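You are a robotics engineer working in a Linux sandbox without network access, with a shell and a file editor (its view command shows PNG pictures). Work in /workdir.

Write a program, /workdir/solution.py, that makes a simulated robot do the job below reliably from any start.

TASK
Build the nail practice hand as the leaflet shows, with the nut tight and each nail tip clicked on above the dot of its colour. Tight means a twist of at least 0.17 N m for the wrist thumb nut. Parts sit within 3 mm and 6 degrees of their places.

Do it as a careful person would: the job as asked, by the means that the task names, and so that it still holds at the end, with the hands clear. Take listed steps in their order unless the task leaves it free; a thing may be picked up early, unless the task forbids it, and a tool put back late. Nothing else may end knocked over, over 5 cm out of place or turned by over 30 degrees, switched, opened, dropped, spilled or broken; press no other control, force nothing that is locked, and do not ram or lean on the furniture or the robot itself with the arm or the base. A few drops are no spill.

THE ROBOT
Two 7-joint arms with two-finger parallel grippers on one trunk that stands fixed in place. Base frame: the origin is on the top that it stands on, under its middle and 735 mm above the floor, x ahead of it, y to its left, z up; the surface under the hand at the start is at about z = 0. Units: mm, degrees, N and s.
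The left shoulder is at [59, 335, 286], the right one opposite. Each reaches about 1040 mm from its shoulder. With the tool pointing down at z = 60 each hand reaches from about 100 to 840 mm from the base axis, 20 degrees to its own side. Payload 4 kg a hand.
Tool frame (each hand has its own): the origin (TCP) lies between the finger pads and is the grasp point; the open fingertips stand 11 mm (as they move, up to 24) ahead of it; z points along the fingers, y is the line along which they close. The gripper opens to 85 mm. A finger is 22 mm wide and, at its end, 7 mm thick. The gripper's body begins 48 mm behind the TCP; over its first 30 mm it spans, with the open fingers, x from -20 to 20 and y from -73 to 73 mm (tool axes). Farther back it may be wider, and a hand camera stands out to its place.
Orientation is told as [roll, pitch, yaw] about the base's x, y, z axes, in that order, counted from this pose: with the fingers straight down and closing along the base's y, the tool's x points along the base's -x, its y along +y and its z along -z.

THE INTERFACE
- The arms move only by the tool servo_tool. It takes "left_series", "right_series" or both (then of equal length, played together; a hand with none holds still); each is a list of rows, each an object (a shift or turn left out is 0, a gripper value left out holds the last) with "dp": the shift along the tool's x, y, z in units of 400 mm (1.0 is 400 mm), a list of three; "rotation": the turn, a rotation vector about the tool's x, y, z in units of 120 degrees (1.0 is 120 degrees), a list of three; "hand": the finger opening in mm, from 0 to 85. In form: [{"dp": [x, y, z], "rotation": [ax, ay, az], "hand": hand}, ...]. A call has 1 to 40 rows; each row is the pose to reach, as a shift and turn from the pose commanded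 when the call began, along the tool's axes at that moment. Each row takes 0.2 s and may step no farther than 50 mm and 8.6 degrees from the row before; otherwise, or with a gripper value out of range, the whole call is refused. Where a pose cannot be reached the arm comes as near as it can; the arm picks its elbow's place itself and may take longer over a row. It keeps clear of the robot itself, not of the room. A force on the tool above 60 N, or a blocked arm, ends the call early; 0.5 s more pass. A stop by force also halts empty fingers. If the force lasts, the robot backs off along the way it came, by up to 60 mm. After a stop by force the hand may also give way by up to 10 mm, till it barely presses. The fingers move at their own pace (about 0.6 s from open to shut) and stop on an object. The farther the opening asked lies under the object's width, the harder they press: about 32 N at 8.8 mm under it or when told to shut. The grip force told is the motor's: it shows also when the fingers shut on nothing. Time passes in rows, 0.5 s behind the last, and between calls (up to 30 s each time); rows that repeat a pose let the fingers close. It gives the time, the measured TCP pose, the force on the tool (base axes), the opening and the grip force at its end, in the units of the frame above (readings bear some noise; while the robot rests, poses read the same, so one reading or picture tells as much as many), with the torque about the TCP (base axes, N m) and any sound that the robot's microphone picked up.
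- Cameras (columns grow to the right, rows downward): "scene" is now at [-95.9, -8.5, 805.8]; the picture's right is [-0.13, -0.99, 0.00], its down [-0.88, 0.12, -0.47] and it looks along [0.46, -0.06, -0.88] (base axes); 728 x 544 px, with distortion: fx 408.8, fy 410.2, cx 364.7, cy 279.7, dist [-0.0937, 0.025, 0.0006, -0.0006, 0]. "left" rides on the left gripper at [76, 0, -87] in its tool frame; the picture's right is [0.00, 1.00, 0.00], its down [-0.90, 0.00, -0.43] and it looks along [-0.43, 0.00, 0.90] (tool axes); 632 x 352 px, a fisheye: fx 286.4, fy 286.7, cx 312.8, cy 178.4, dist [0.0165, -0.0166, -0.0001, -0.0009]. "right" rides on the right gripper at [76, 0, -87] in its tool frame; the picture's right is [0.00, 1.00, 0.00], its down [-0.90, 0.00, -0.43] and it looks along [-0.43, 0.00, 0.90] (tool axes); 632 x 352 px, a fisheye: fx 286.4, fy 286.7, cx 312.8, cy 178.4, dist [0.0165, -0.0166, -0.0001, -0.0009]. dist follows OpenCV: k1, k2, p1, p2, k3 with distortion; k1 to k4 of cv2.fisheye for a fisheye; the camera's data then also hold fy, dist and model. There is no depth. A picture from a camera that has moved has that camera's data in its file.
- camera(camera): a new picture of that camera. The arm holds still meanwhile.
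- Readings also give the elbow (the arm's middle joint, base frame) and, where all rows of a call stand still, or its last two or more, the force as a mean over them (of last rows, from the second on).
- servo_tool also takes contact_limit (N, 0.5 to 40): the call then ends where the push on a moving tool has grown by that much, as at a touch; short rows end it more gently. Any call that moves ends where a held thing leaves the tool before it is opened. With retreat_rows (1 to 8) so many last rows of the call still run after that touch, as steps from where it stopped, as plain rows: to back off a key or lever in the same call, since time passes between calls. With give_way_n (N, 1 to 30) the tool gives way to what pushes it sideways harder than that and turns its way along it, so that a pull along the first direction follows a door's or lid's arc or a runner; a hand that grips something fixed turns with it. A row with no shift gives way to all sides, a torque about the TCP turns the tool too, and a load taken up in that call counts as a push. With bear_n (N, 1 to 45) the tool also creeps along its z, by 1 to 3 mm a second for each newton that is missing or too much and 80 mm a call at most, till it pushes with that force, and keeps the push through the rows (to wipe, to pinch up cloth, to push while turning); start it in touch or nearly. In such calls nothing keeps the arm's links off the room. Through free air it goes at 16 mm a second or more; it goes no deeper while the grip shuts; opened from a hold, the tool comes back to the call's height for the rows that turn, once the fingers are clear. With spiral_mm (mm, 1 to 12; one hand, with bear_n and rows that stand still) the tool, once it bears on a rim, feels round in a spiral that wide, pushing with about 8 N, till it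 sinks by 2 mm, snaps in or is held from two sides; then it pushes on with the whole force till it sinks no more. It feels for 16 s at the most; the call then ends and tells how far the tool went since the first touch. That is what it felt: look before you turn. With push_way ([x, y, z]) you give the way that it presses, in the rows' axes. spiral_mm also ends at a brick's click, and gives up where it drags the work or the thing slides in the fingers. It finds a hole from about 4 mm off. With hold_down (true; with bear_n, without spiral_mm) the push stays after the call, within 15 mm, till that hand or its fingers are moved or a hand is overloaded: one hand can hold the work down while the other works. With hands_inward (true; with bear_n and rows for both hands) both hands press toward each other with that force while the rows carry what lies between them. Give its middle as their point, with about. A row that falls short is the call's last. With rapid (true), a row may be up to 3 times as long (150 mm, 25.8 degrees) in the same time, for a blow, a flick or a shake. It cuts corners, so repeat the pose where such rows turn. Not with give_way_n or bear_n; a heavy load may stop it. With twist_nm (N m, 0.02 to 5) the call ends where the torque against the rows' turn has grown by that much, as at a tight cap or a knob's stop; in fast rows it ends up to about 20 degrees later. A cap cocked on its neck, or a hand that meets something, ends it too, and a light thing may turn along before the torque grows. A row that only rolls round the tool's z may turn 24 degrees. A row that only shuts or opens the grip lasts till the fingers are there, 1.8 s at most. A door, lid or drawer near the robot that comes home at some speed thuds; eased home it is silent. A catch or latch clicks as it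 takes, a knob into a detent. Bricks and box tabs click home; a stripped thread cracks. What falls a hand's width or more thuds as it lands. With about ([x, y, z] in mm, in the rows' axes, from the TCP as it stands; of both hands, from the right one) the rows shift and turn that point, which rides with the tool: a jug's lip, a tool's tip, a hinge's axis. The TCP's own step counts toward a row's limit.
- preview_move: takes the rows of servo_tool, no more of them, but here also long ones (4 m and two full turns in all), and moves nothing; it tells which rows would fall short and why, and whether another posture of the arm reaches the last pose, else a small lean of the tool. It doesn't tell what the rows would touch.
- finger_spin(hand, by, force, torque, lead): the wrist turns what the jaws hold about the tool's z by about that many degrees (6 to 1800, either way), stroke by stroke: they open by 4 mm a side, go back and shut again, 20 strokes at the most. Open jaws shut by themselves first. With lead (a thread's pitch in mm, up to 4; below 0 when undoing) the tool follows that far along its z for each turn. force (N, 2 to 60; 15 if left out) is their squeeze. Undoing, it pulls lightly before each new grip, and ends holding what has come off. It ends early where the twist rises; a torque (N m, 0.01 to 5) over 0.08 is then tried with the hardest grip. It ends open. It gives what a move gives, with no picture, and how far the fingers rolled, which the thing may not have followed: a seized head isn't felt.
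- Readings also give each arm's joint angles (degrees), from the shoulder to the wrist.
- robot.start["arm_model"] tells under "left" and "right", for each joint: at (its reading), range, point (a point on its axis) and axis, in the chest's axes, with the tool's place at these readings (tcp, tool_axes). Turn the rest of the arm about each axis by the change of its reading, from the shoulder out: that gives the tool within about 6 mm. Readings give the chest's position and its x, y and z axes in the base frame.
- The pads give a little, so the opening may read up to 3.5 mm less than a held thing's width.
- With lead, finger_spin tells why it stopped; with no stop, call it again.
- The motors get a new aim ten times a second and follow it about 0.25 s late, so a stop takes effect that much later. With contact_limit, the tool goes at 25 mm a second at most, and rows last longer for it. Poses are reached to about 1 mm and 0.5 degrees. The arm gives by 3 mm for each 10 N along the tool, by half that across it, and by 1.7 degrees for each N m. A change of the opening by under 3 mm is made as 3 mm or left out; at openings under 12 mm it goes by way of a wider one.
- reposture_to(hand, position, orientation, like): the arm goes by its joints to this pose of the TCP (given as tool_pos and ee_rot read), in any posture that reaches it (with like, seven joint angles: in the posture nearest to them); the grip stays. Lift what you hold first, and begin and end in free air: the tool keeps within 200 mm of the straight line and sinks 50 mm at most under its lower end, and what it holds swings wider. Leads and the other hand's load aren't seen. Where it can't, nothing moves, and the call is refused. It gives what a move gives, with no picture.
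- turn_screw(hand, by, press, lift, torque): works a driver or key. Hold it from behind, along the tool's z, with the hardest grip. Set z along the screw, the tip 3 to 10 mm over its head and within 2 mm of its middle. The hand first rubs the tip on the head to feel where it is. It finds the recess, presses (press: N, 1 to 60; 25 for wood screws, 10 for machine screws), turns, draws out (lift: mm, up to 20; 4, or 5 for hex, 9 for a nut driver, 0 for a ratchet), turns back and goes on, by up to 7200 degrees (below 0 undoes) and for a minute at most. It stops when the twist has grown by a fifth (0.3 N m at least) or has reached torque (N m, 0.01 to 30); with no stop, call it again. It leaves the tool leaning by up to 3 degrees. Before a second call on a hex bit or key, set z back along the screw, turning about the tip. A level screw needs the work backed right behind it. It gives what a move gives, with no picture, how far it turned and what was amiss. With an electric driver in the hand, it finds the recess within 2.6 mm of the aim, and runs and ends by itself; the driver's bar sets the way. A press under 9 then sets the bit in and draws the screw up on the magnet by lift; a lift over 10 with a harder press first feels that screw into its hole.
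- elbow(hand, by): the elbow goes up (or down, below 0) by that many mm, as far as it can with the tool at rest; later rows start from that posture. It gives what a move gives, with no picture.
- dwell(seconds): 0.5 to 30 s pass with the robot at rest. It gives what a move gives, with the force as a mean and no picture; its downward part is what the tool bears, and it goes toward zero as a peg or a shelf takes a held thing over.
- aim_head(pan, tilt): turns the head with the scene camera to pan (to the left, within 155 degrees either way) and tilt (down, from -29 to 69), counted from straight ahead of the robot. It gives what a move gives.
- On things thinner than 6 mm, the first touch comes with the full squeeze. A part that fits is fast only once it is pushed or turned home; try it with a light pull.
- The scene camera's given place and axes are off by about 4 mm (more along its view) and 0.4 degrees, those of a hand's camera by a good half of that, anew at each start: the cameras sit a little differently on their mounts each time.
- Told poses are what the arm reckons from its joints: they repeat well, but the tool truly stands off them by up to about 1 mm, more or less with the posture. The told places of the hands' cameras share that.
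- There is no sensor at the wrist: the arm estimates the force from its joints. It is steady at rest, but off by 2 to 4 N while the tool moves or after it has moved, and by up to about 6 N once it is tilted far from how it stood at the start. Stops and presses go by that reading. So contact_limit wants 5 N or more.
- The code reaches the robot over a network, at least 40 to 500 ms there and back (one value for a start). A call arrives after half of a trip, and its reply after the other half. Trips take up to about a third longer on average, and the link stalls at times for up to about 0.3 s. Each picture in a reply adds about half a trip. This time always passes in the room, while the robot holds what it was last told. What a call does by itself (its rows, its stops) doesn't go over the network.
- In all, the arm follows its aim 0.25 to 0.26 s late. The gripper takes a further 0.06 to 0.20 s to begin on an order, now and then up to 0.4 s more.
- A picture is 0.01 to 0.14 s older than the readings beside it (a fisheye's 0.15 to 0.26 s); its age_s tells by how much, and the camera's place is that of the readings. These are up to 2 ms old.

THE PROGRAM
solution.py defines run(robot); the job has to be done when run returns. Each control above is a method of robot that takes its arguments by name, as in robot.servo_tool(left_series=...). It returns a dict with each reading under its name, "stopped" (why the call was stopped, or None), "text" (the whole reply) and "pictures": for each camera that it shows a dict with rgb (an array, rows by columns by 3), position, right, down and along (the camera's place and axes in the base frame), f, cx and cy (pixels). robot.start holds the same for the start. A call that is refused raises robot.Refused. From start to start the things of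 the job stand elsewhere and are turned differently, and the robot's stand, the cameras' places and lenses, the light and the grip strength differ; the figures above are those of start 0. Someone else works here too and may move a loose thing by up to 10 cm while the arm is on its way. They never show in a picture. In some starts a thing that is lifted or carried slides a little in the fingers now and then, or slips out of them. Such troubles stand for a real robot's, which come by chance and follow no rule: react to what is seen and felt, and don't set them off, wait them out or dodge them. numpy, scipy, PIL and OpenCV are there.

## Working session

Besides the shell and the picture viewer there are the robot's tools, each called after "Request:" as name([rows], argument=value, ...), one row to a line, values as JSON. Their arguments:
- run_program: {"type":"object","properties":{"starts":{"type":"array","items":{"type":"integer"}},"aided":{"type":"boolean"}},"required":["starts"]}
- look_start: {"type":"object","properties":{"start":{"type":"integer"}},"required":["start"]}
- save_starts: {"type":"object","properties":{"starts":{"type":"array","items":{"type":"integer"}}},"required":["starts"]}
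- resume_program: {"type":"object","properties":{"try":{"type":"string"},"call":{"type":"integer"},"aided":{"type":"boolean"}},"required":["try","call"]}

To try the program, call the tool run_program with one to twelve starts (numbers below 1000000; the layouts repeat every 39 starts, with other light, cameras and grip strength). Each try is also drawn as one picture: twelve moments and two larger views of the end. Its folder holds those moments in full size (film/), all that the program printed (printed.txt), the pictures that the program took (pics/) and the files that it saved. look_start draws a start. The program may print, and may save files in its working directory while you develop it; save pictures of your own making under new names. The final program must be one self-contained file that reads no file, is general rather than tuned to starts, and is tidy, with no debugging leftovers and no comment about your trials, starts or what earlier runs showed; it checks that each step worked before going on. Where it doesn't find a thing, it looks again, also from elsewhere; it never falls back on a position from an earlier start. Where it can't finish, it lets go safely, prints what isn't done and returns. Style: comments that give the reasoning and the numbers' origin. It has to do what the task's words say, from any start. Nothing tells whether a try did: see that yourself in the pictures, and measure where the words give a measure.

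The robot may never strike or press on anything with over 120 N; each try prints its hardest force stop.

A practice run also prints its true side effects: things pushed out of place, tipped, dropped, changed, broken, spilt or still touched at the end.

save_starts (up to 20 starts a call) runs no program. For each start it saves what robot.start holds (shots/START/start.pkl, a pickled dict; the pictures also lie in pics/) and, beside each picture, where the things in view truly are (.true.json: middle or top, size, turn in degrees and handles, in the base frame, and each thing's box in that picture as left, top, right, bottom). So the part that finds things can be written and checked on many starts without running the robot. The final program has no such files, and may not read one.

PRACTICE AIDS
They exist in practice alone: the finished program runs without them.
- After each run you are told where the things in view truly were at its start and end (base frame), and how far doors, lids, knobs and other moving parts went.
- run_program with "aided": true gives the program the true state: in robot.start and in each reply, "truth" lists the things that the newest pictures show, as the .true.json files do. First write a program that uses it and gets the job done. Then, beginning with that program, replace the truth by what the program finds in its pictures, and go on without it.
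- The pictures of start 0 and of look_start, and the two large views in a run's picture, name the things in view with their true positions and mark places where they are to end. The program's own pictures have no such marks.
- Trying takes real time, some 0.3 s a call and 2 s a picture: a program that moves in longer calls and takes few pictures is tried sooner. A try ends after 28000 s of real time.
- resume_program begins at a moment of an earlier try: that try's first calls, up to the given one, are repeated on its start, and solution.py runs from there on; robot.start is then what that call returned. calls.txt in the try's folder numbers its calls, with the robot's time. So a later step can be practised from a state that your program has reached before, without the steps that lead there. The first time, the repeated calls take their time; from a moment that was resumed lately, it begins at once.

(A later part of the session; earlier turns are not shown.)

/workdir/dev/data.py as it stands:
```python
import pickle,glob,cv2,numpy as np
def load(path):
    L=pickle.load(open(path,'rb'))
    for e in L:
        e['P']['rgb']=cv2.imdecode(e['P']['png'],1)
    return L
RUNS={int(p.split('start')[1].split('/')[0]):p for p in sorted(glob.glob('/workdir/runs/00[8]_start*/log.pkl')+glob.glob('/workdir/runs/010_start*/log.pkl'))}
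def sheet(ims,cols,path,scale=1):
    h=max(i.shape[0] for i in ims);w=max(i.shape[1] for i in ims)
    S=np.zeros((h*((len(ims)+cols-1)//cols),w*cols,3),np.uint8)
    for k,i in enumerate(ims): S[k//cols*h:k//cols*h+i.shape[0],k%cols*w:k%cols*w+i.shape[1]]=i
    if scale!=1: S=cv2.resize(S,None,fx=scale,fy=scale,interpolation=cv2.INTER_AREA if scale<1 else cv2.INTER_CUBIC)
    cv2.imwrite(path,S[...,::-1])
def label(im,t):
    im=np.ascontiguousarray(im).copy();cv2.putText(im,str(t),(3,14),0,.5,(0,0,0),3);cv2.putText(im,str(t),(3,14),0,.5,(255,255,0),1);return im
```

View /workdir/runs/060_start31/film.png

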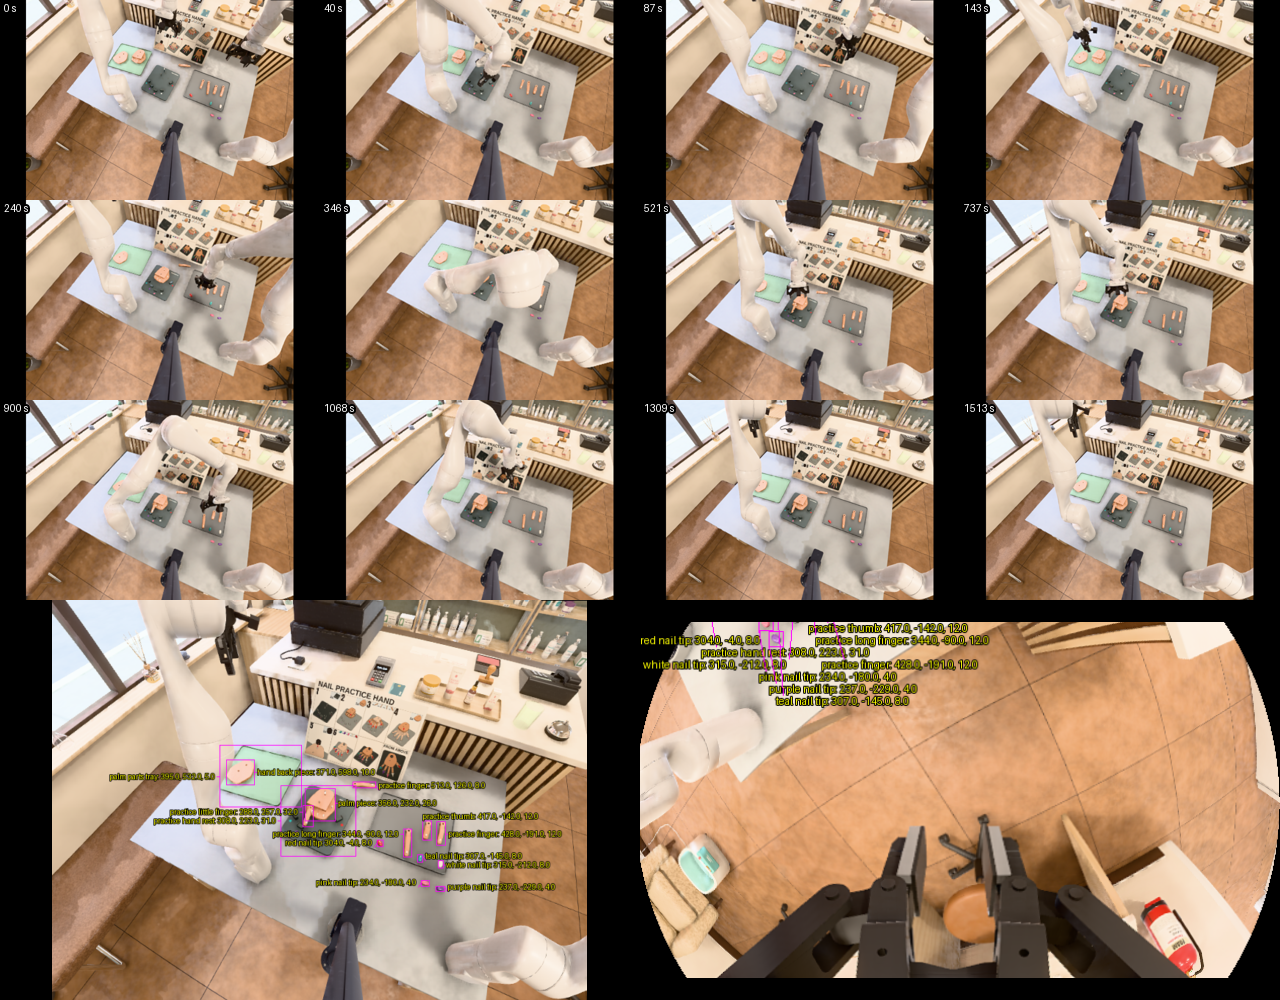

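```bash
cd /workdir; ls; wc -l src/*; cat src/30_find.py
```

```text
__pycache__
build.sh
dev
final_v1.py
mk.sh
mkfinal.sh
mkr.sh
mkr2.sh
mkx.sh
pics
runs
shots
solution.py
src
src_before_tidy
start0
tmp
    40 src/00_head.py
   123 src/10_geometry.py
   281 src/20_vision.py
   173 src/25_parts.py
   369 src/30_find.py
   356 src/40_arm.py
   202 src/50_cell.py
   205 src/55_look.py
   132 src/60_grips.py
   159 src/65_plan.py
   331 src/70_skills.py
   275 src/75_mount.py
   190 src/80_job.py
  2836 total


# --------------------------------------------------------------------------
# Finding things in a picture without knowing where they are
# --------------------------------------------------------------------------
WORK_AREA = np.array([450.0, 100.0, 0.0]), 1400.0  # middle and side of a square that holds all the arms reach
LEAST_ASKEW = 0.55  # match of a part that has fallen onto something: on the hand, skin against skin shows few edges
VIEW_RANGE = 400.0  # from here a hand camera shows a nail tip 10 pixels wide


def balanced(view):
    """The view's colours with the light's cast taken out: the table top is grey."""
    rgb = view.rgb[view.shown]
    level = rgb.mean(1, keepdims=True)
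    grey = (np.ptp(rgb, axis=1) < 0.16 * level[:, 0]) & (level[:, 0] > 90) & (level[:, 0] < 248)
    return view.rgb / (np.median(rgb[grey] / level[grey], 0) if grey.sum() > 200 else 1.0)


def hue_and_chroma(rgb):
    red, green, blue = np.moveaxis(np.asarray(rgb, float), -1, 0)
    a, b = red - (green + blue) / 2, 0.866 * (green - blue)
    return np.degrees(np.arctan2(b, a)) % 360, np.hypot(a, b)


def find_slabs(view, size, inside, count):
    """Poses of rectangles that have an edge along their sides and `inside` true within; likeliest first."""
    shade = view.blurred(np.log(view.rgb + 20), 1.5)
    middle, scores = (np.array(view.shown.shape) - 1) / 2, []
    width, length = np.round(np.array(size) / view.step).astype(int)
    for yaw in range(0, 180, 4):
        spin = cv2.getRotationMatrix2D(tuple(middle), yaw, 1.0)
        turned, filled, shown = (cv2.warpAffine(np.float32(image), spin, view.shown.shape, borderMode=border)
                                 for image, border in ((shade, cv2.BORDER_REPLICATE), (inside, 0), (view.shown, 0)))
        sides = []
        for axis, span, window in ((1, width, (3, int(0.85 * length))), (0, length, (int(0.85 * width), 3))):
            # A tenth in brightness from cell to cell is a full edge; what is hidden counts as a third of one.
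            edge = np.minimum(np.abs(np.gradient(turned, axis=axis)).max(2) / 0.1, 1)
            edge = cv2.blur(ndimage.maximum_filter1d(edge, 3, axis) * shown + 0.3 * (1 - shown), window)
            sides += [np.roll(edge, span // 2, axis), np.roll(edge, -(span // 2), axis)]
        box = int(0.9 * width), int(0.9 * length)
        score = np.prod(sides, 0) ** 0.25 * cv2.blur(filled * shown, box) / np.maximum(cv2.blur(shown, box), 0.6)
        scores.append(cv2.warpAffine(score, spin, view.shown.shape, flags=cv2.WARP_INVERSE_MAP + cv2.INTER_LINEAR))
    scores = np.nan_to_num(scores)
    peaks = np.argwhere((scores == ndimage.maximum_filter(scores, (9, 11, 11), mode="wrap")) & (scores > 0.2))
    return [flat(*view.place((column, row))[:2], 0, 4.0 * turn)
            for turn, row, column in peaks[np.argsort(-scores[tuple(peaks.T)])[:count]]]


def level_spread(shift, height=0.5, turn=5.0):
    """For `fit`: a thing that lies level."""
    return [shift, shift, height, 0.05, 0.05, turn]


def worth(found):
    """High for a fit that matches well and is well in sight."""
    return found.match * found.seen ** 0.3


def best_of(fits, enough=np.inf):
    """The fit that is worth most; the first that is worth `enough` ends the search."""
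    best = Fit(flat(0, 0, 0))
    for found in fits:
        best = max(found, best, key=worth)
        if worth(best) > enough:
            break
    return best


def fit_near(pictures, solids, guess):
    """Fit a slab whose place is known to 20 mm only, as from the scene camera."""
    rough = best_of(fit(pictures, solids, guess.shifted((x, y, 0)), level_spread(8, turn=2), reach=8)
                    for x in (0, -12, 12) for y in (0, -12, 12))
    return fit(pictures, solids, levelled(rough.pose, 0), level_spread(4, 1.0, 2), reach=4)


def find_rest(picture, solids):
    """The rest is the dark slab; its dots, and what is built on it, tell which way round it lies."""
    view = TopView(picture, WORK_AREA[0] + 10 * UP, WORK_AREA[1], 3.0)
    level, rgb = view.rgb.mean(2), balanced(view)
    dark = (level < 0.8 * np.percentile(level[view.shown], 75)) & (hue_and_chroma(rgb)[1] < 30)
    inside = dark + 0.8 * is_skin(rgb)
    inside *= np.minimum(1.5 - view.blurred(inside, 150), 1)  # floors and walls can be so, too, but go on all round
    rough = []
    for slab in find_slabs(view, REST_SIZE, inside, 20):
        rough += [fit([picture], solids, way, level_spread(6), reach=9) for way in (slab, slab * HALF_TURN)]
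        if worth(best_of(rough)) > 0.72:
            return best_of(rough)
    # Where glare hides one of the slab's edges, the guess is too far off for a single fit.
    rough = rough[:2] + sorted(rough[2:], key=worth, reverse=True)[:4]
    wider = (fit_near([picture], solids, levelled(found.pose, 0)) for found in rough)
    return best_of(itertools.chain(rough, wider), enough=0.72)


def find_trays(picture, rest):
    """Fits of the green and the grey tray, for their floors and rims matter to the jaws."""
    view = TopView(picture, WORK_AREA[0] + 6 * UP, WORK_AREA[1], 3.0)
    level, (hue, chroma) = view.rgb.mean(2), hue_and_chroma(balanced(view))
    free = outside(rest, REST_SIZE, view.place(np.indices(hue.shape).T)) > 0
    insides = {"green tray": (chroma > 12) & (hue > 70) & (hue < 160),
               "grey tray": (chroma < 12) & (level > 60) & (level < 200) & free}
    return {kind: best_of((fit([picture], SHAPES[kind], slab, level_spread(5), reach=8)
                           for slab in find_slabs(view, TRAY_SIZE, inside, 12)), enough=0.8)
            for kind, inside in insides.items()}


def find_leaflet(picture):
    """(likeness, pose): the print is laid over the picture for every place and turn."""
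    shades = np.array([[int(digit) for digit in row] for row in LEAFLET_PRINT.split()], float)
    shades = (shades - shades.mean()) / shades.std()
    heights = 240.0 - 20.0 * np.arange(len(shades))
    views = [TopView(picture, WORK_AREA[0] + z * UP, WORK_AREA[1] + 400, 5.0) for z in heights]
    layers = [view.blurred(view.rgb.mean(2), 7.0) for view in views]
    best = (0.0, None)
    margin, count = 56, len(layers[0])  # the print reaches 280 mm from its middle at the most
    for yaw in range(0, 360, 4):
        product = total = squares = 0.0
        for row, layer, z in zip(shades, layers, heights):
            for shade, x in zip(row, range(-200, 201, 20)):
                a, b, _ = np.round(turn_z(yaw) @ (x, LEAFLET_FOOT + LEAFLET_SLOPE * z, 0) / 5.0).astype(int) + margin
                patch = layer[b:b + count - 2 * margin:2, a:a + count - 2 * margin:2]
                product, total, squares = product + shade * patch, total + patch, squares + patch ** 2
        likeness = product / shades.size / np.sqrt(squares / shades.size - (total / shades.size) ** 2 + 50)
        row, column = np.unravel_index(likeness.argmax(), likeness.shape)
        if likeness[row, column] > best[0]:
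            best = likeness[row, column], flat(*views[0].place(2 * np.array([column, row]) + margin)[:2], 0, yaw)
    return best


def is_skin(rgb):
    hue, chroma = hue_and_chroma(rgb)
    return (chroma > 20) & (hue > 8) & (hue < 66)


def colour_gaps(rgb):
    """How unlike each nail colour it is; under 1 is within what that colour can look like."""
    hue, chroma = hue_and_chroma(rgb)
    gaps = {f"{name} tip": max(abs(wrap(hue - middle)) / spread, 20 / (chroma + 1))
            for name, (middle, spread) in HUES.items()}
    cream = np.linalg.norm(chroma * toward(hue) - 12 * toward(35))
    return {**gaps, "white tip": max(cream / 24, 170 / (max(rgb) + 1))}


def tip_colour(picture, pose):
    """The more colourful half of a tip's top, which leaves out the glints; grey ground tells the light's cast."""
    ring = circle(0, 0, 1, 1, 16)
    top = picture.colours(picture.pixels(pose.out([ring * (6 * r, 10.5 * r, 6.5) for r in (0.25, 0.5, 0.7, 0.85)])))
    ground = np.median(picture.colours(picture.pixels(pose.out([ring * (15, 20, 0)])))[0], 0) + 1
    chroma = hue_and_chroma(top)[1]
    cast = ground / ground.mean() if np.ptp(ground) < 0.17 * ground.mean() else 1.0
    return top[chroma >= np.median(chroma)].mean(0) / cast ** 0.5  # only by half, as an overexposed top has lost it


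def shows_socket(pictures, kind, pose):
    """Whether a tip lies on its dome: in some views a patch of the socket's size is then darker than all its rim."""
    rim = np.array([(a * x, b * y, 0) for x, y in ((1, 0), (1, 0.6), (0.5, 1)) for a in (1, -1) for b in (1, -1)])
    spots = np.array([[(x, y, 8.0)] for x in np.arange(-1.5, 1.6, 0.5) for y in np.arange(-7, 7.1, 0.5)])

    def darkness(picture):
        inner, outer = (picture.colours(picture.pixels(pose.out(spots + rim * size))).mean(-1) + 1
                        for size in ((1.9, 3.2, 0), (3.7, 5.2, 0)))
        return (inner / outer).max(1).min()

    # A white socket is the faintest, at about 0.92; the glints on a coloured dome can feign 0.95.
    return kind in TIPS and any(darkness(picture) < (0.96 if kind == "white tip" else 0.91) for picture in pictures)


def spots_of(view, image, inner, outer, clear, yaws=(0,), among=True):
    """(cell, turn) of the best spots where the image is higher on the ring `inner` than on `outer`, all round.

    Steps beyond `clear` count little more, so a faint thing scores and a strong edge on one side doesn't.
    """
    margin, count = 50, len(image)
    image = np.pad(image, margin, "edge")

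    def shifted(ring, yaw):
        shifts = np.int32(np.round(ring @ turn_z(yaw).T / view.step)) + margin
        return [image[y:y + count, x:x + count] for x, y, _ in shifts]

    def score_at(yaw):
        steps = (a - b for a, b in zip(shifted(inner, yaw), shifted(outer, yaw)))
        return sum(step / (np.abs(step) + clear) for step in steps) / len(inner)

    scores = np.array([view.blurred(score_at(yaw), 1.2) for yaw in yaws])
    score = scores.max(0) * (view.shown & among)
    cells = np.argwhere((score > 0.38) & (score == ndimage.maximum_filter(score, int(20 / view.step))))
    best = cells[np.argsort(-score[tuple(cells.T)])[:16]]
    return [(cell, yaws[scores[:, cell[0], cell[1]].argmax()]) for cell in best]


def guess_by_holes(picture, view, at_height):
    """Palm, back and fingers: their holes are dark spots on skin, and show even where parts touch."""
    smooth, ring = view.blurred(view.rgb, 1.0), circle(0, 0, 0, 1, 12)
    holes = [cell for cell, _ in spots_of(view, -smooth[..., 0], 0.8 * ring, 6.0 * ring, 30,
                                          among=is_skin(view.blurred(view.rgb, 2.5)))]
    span = np.r_[PIN_HOLES[1] - PIN_HOLES[0], 0]
    # Counted from its ring, the first four of these lines lie within any finger, and the last two beside it.
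    strips = np.array([np.linspace((x, -14, z), (x, -54, z), 16) for x, z in
                       ((-5, 2), (5, 2), (-4, 10), (4, 10), (-17, 6), (17, 6))])
    for hole in holes:
        guesses = []
        for mate, (kind, top) in itertools.product(holes, (("palm", BLOCK_TOP), ("back", BACK_TOP))):
            first, second = at_height(hole, top), at_height(mate, top)
            if abs(np.linalg.norm(second - first) - np.linalg.norm(span)) < 4:
                guesses.append((kind, flat(*first, bearing(second - first) - bearing(span)) * flat(*-PIN_HOLES[0], 0)))
        poses = [flat(*at_height(hole, RING_TOP), yaw) for yaw in range(0, 360, 3)]
        skin = picture.colours(picture.pixels(np.array([pose.out(strips.reshape(-1, 3)) for pose in poses]))) @ SKIN
        skin = np.percentile(skin.reshape(len(poses), *strips.shape[:2]), 25, axis=2)
        along = poses[np.argmax(skin[:, :4].min(1) - 0.3 * skin[:, 4:].mean(1))]
        yield guesses + [(kind, along * flat(*-ring_of(kind))) for kind in FINGER_SIZES]


def guess_by_contrast(picture, view, at_height, kinds):
    """Nail tips are more colourful, brighter or less like skin than what lies round them, and the nut is darker."""
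    smooth, ring, yaws = view.blurred(view.rgb, 1.2), circle(0, 0, 0, 1, 12), range(0, 180, 20)
    inner, outer, (hue, chroma) = ring * (4, 8.5, 0), ring * (10.5, 15.5, 0), hue_and_chroma(smooth)
    unlike_skin = np.where(chroma > 20, np.minimum(np.abs(wrap(hue - 30)), 60), 60)
    on_skin = view.blurred(is_skin(smooth), 12) > 0.35
    for image, clear, among in ((chroma, 20, True), (smooth @ (0.6, 0.4, 0), 4, True), (unlike_skin, 12, on_skin)):
        for cell, yaw in spots_of(view, np.float32(image), inner, outer, clear, yaws, among):
            pose = flat(*at_height(cell, 6.0), yaw)
            gaps = colour_gaps(tip_colour(picture, pose))
            for kind in [kind for kind in sorted(gaps, key=gaps.get) if kind in kinds and gaps[kind] < 1.15][:1]:
                yield [(kind, pose), (kind, pose * HALF_TURN)]
    for cell, _ in spots_of(view, -smooth[..., 1], 8 * ring, 19 * ring, 30, among=chroma < 40):
        yield [("nut", flat(*at_height(cell, 8.0)))]


def guess_by_bars(view, at_height, kind):
    """A finger that lies on its side shows no hole, only a bar of skin."""
    end = FINGER_SIZES[kind][0] / 2
    sides = [(side, y) for side in (1, -1) for y in np.linspace(-0.7 * end, 0.7 * end, 5)]
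    inner, outer = (np.array([(side * across, y, 0) for side, y in sides] + [(0, along, 0), (0, -along, 0)] * 2)
                    for across, along in ((2, end - 7), (14, end + 7)))
    for cell, yaw in spots_of(view, view.blurred(view.rgb @ np.float32(SKIN), 1.5), inner, outer, 10, range(0, 180, 9)):
        for turn, roll in itertools.product((0, 180), (90, -90)):
            yield rolled(flat(*at_height(cell, FINGER_AXIS), yaw + turn), roll)


def guess_on_rim(pose):
    """The nut may stand like a wheel. Its faces look alike, so its top is left on the side where it was."""
    foot = pose.out(FINGER_AXIS * UP) - FINGER_AXIS * UP
    return [rolled(flat(*foot, pose.yaw + turn), 90) for turn in range(-75, 76, 30)]


def merit(found):
    """Which of two fits to the same patch is the better: mirror images differ only in their scatter."""
    return found.match - found.scatter


def in_good_view(picture, points, within=VIEW_RANGE):
    """For each point, whether a hand camera's picture shows it well enough to find a part there."""
    rays = points - picture.camera.p
    distances = np.linalg.norm(rays, axis=1)
    return (picture.shows(points, margin=3) & picture.frames(picture.pixels(points), margin=6)
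            & (distances < within) & (-rays[:, 2] > 0.5 * distances))


def fit_lying(pictures, kind, guess):
    """Fit a part that lies level within some 6 mm of the guess."""
    reach = 3.5 + np.ptp(points_of(kind)[:, 1]) / 25
    rough = fit(pictures, SHAPES[kind], guess, level_spread(6, turn=12), reach=reach)
    return fit(pictures, SHAPES[kind], levelled(rough.pose, guess.p[2]), level_spread(3, 1.0), reach=3)


def fit_askew(pictures, kind, guess, rises=(0, -9, 9)):
    """Fit a part that may lean, and lie higher or lower along the line of sight. A tip is too round to show a lean."""
    lean, sight = (0.05 if kind in TIPS else 12.0), pictures[0].camera.p - guess.p
    rough = best_of(fit(pictures, SHAPES[kind], guess.shifted(rise * sight / sight[2]), [6, 6, 6, lean, lean, 12],
                        reach=3.5 + np.ptp(points_of(kind)[:, 1]) / 25) for rise in rises)
    return fit(pictures, SHAPES[kind], rough.pose, [3, 3, 3, lean / 2, lean / 2, 5], reach=3)


def least_match(kind, distance):
    """What a true fit reaches. Shadow hides some of a tall part's outline; any pale patch is like the white tip."""
    if kind == "white tip":
        return 0.66 if distance < 210 else 0.76
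    return 0.65 if kind in ("palm", "back", "nut") else 0.75


def near_view(picture):
    """A top view of what a hand camera's picture shows well."""
    eye = picture.camera.p
    view = TopView(picture, (*eye[:2], 12.0), 2 * min(VIEW_RANGE, 1.8 * eye[2]), 1.25)
    view.shown &= np.linalg.norm(view.place(np.indices(view.shown.shape).T) - eye, axis=2) < min(VIEW_RANGE, 2 * eye[2])
    return view


def under(picture, view, ground, cell, height):
    """The point under a thing that shows in this cell and stands `height` over the ground."""
    eye, place = picture.camera.p, view.place(cell[::-1])
    return eye + (place - eye) * (ground(place) + height - eye[2]) / (place[2] - eye[2]) - height * UP


def share_in_view(picture, kind, pose):
    return in_good_view(picture, pose.out(footprint(kind))).mean()


def find_parts(picture, ground, kinds):
    """The parts of these kinds that lie flat; `ground` gives the height of what a point lies over."""
    view, parts = near_view(picture), []
    at_height = functools.partial(under, picture, view, ground)
    for guesses in itertools.chain(guess_by_holes(picture, view, at_height),
                                   guess_by_contrast(picture, view, at_height, kinds)):
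        fits = [(kind, fit_lying([picture], kind, guess)) for kind, guess in guesses
                if kind in kinds and share_in_view(picture, kind, guess) > 0.5]
        for kind, best in sorted(fits, key=lambda pair: -merit(pair[1]))[:1]:
            least = least_match(kind, np.linalg.norm(best.pose.p - picture.camera.p))
            if best.match > least and share_in_view(picture, kind, best.pose) > 0.85:
                doubt = colour_gaps(tip_colour(picture, best.pose))[kind] if kind in TIPS else 0
                parts.append(Part(kind, levelled(best.pose), best.match - 0.1 * doubt))
    return apart(sorted(parts, key=lambda part: -part.score))


def toward_tenon(picture, kind, guess):
    """A finger's pose, swung about its ring to where a white spot shows: that stands out even on the palm."""
    ring, tenon = guess * flat(*ring_of(kind)), tenon_of(kind) + TENON_TOP * UP
    poses = [ring * flat(0, 0, 0, yaw) * flat(*-ring_of(kind)) for yaw in range(0, 360, 2)]
    spots = tenon + [(0, 0, 0), (-5.5, 0, 0), (5.5, 0, 0), (0, 10, 0)]  # the tenon, and skin on three sides of it
    white = picture.colours(picture.pixels(np.array([pose.out(spots) for pose in poses]))) @ WHITE
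    return poses[np.argmax(white[:, 0] - white[:, 1:].max(1))]


def has_colour(picture, kind, pose):
    if kind in TIPS:
        return colour_gaps(tip_colour(picture, pose))[kind] < 1.15
    core = picture.colours(picture.pixels(pose.out(footprint(kind) * (0.4, 0.7, 0) + FINGER_AXIS * UP))[None])
    return (np.median(core[0] @ SKIN - 0.21 * core[0].mean(1)) > 10) == (kind != "nut")


def find_fallen(picture, kind, things):
    """Sightings of a part that may lie any way up, even on top of the hand.

    They are scored by the edges that the known `things` don't explain; the best comes first.
    """
    view, eye, parts = near_view(picture), picture.camera.p, []
    known = np.vstack([picture.pixels(pose.out(solid.rim(pose.into(eye), 1.5)[0]))
                       for pose, solids in things for solid in solids if solid.tint is not None])
    for height in (6.0, 24.0, 42.0):
        at_height = functools.partial(under, picture, view, lambda place, height=height: height)
        guesses = [guess for guesses in itertools.chain(guess_by_holes(picture, view, at_height),
                                                        guess_by_contrast(picture, view, at_height, [kind]))
                   for its_kind, guess in guesses if its_kind == kind]
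        if kind in FINGER_SIZES:
            guesses += [way for guess in guesses for way in (rolled(guess, 180), toward_tenon(picture, kind, guess))]
            guesses += guess_by_bars(view, at_height, kind)
        elif kind == "nut" and height < 10:
            guesses += [wheel for guess in guesses for wheel in guess_on_rim(guess)]
        for guess in guesses:
            if share_in_view(picture, kind, guess) > 0.7:
                found = fit_askew([picture], kind, guess)
                if found.match > LEAST_ASKEW and found.seen > 0.7 and has_colour(picture, kind, found.pose):
                    edges = found.edges[0]
                    new = cdist(edges.found, known).min(1) * picture.scale_at(found.pose.p) > 2.5
                    parts.append(Part(kind, found.pose, found.match * np.average(new, weights=edges.weights)))
    return apart(sorted((part for part in parts if part.score > 0.25), key=lambda part: -part.score))


def covers(part, point):
    """Whether the point lies within the part's outline, seen from above."""
    return ConvexHull(part.pose.out(points_of(part.kind))[:, :2]).equations.dot((*point[:2], 1)).max() < 2


def apart(parts):
    """Of sightings at one place, the first."""
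    kept = []
    for part in parts:
        if not any(covers(other, part.pose.p) or covers(part, other.pose.p) for other in kept):
            kept.append(part)
    return kept
```

```bash
cd /workdir; ls runs | tail -15; cat dev/lib.py
```

```text
057_start95
058_start89
059_start89
060_start26
060_start27
060_start28
060_start29
060_start30
060_start31
060_start32
060_start33
060_start34
060_start35
060_start36
060_start37
import sys,glob;sys.path.insert(0,'/workdir/dev')
for _f in sorted(glob.glob('/workdir/src/[0-8]*.py')): exec(compile(open(_f).read(),_f,'exec'))
from data import *
import pickle,os
def tpose(t): return flat(t['centre'][0],t['centre'][1],t['foot_top_z'][0],t['yaw'])
def toolpose(e):
    s=e['cam'];r=e['read'];return Pose(r[s+'_tool_pos'],Rotation.from_euler('xyz',r[s+'_ee_rot'],degrees=True).as_matrix()@FINGERS_DOWN)
MOUNT=pickle.load(open('/workdir/tmp/mount.pkl','rb')) if os.path.exists('/workdir/tmp/mount.pkl') else {}
def pic(e,s=None):
    b=[] if e['cam']=='scene' else [(toolpose(e),jaw_solids(e['read'][e['cam']+'_opening']))]
    return Picture(e['P'],MOUNT.get((s,e['cam']),np.zeros(6)),b)
def crop(p,centre,half,zoom,edges=(),pose=None,pts=()):
    c=p.pixels(np.asarray(centre,float));h=half/p.scale_at(np.asarray(centre,float));z=zoom/(2*h)
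    M=np.array([[z,0,zoom/2-z*c[0]],[0,z,zoom/2-z*c[1]]]);im=cv2.warpAffine(p.rgb,M,(zoom,zoom),flags=cv2.INTER_CUBIC).clip(0,255).astype(np.uint8)
    def dot(uv,col):
        for q in (uv*z+M[:,2]).reshape(-1,2): cv2.circle(im,tuple(int(v) for v in q*16),16,col,-1,cv2.LINE_AA,4)
    for e in edges:
        if e.picture is p:
            dot(p.pixels(pose.out(e.points)),(0,0,255));dot(e.found[e.weights>.3],(0,200,0))
    for q in pts: dot(p.pixels(q),(255,0,255))
    return im
def loadlog(run):
    L=pickle.load(open(f'/workdir/runs/{run}/log.pkl','rb'))
    for n,k,r in L:
        for P in (r.get('pictures') or {}).values(): P['rgb']=cv2.imdecode(P['png'],1)
    return L
def logpics(L,mounts=None):
    out=[];read=L[0][2]
    for i,(n,k,r) in enumerate(L):
        if 'left_tool_pos' in r: read=r
        if n=='camera' and 'pictures' in r:
            cam=k['camera'];e={'cam':cam,'read':read,'P':r['pictures'][cam]}
            b=[] if cam=='scene' else [(toolpose(e),jaw_solids(read[cam+'_opening']))]
            out.append((i,cam,Picture(e['P'],(mounts or {}).get(cam,np.zeros(6)),b),r.get('truth'),read))
    return out
def mounts_of(run):
    out={}
    for l in open(f'/workdir/runs/{run}/printed.txt'):
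        if l.startswith('mount '): out[l.split()[1]]=np.array(l[l.index('[')+1:l.index(']')].split(),float)[:6]
    return out
KIND={'palm piece':'palm','hand back piece':'back','wrist thumb nut':'nut','practice thumb':'thumb','practice finger':'finger','practice long finger':'long finger','practice little finger':'little finger',**{c+' nail tip':c+' tip' for c in('red','pink','purple','teal','white')}}
import json
def filepic(run,name,mount=np.zeros(6),blinds=()):
    d=json.load(open(f'/workdir/runs/{run}/pics/{name}.json')); d['rgb']=cv2.imread(f'/workdir/runs/{run}/pics/{name}.png')[...,::-1]
    return Picture(d,mount,blinds)
def sh(p): return f"{p.p.round(1)} yaw {p.yaw:.1f} tilt {p.tilt:.1f}"
```

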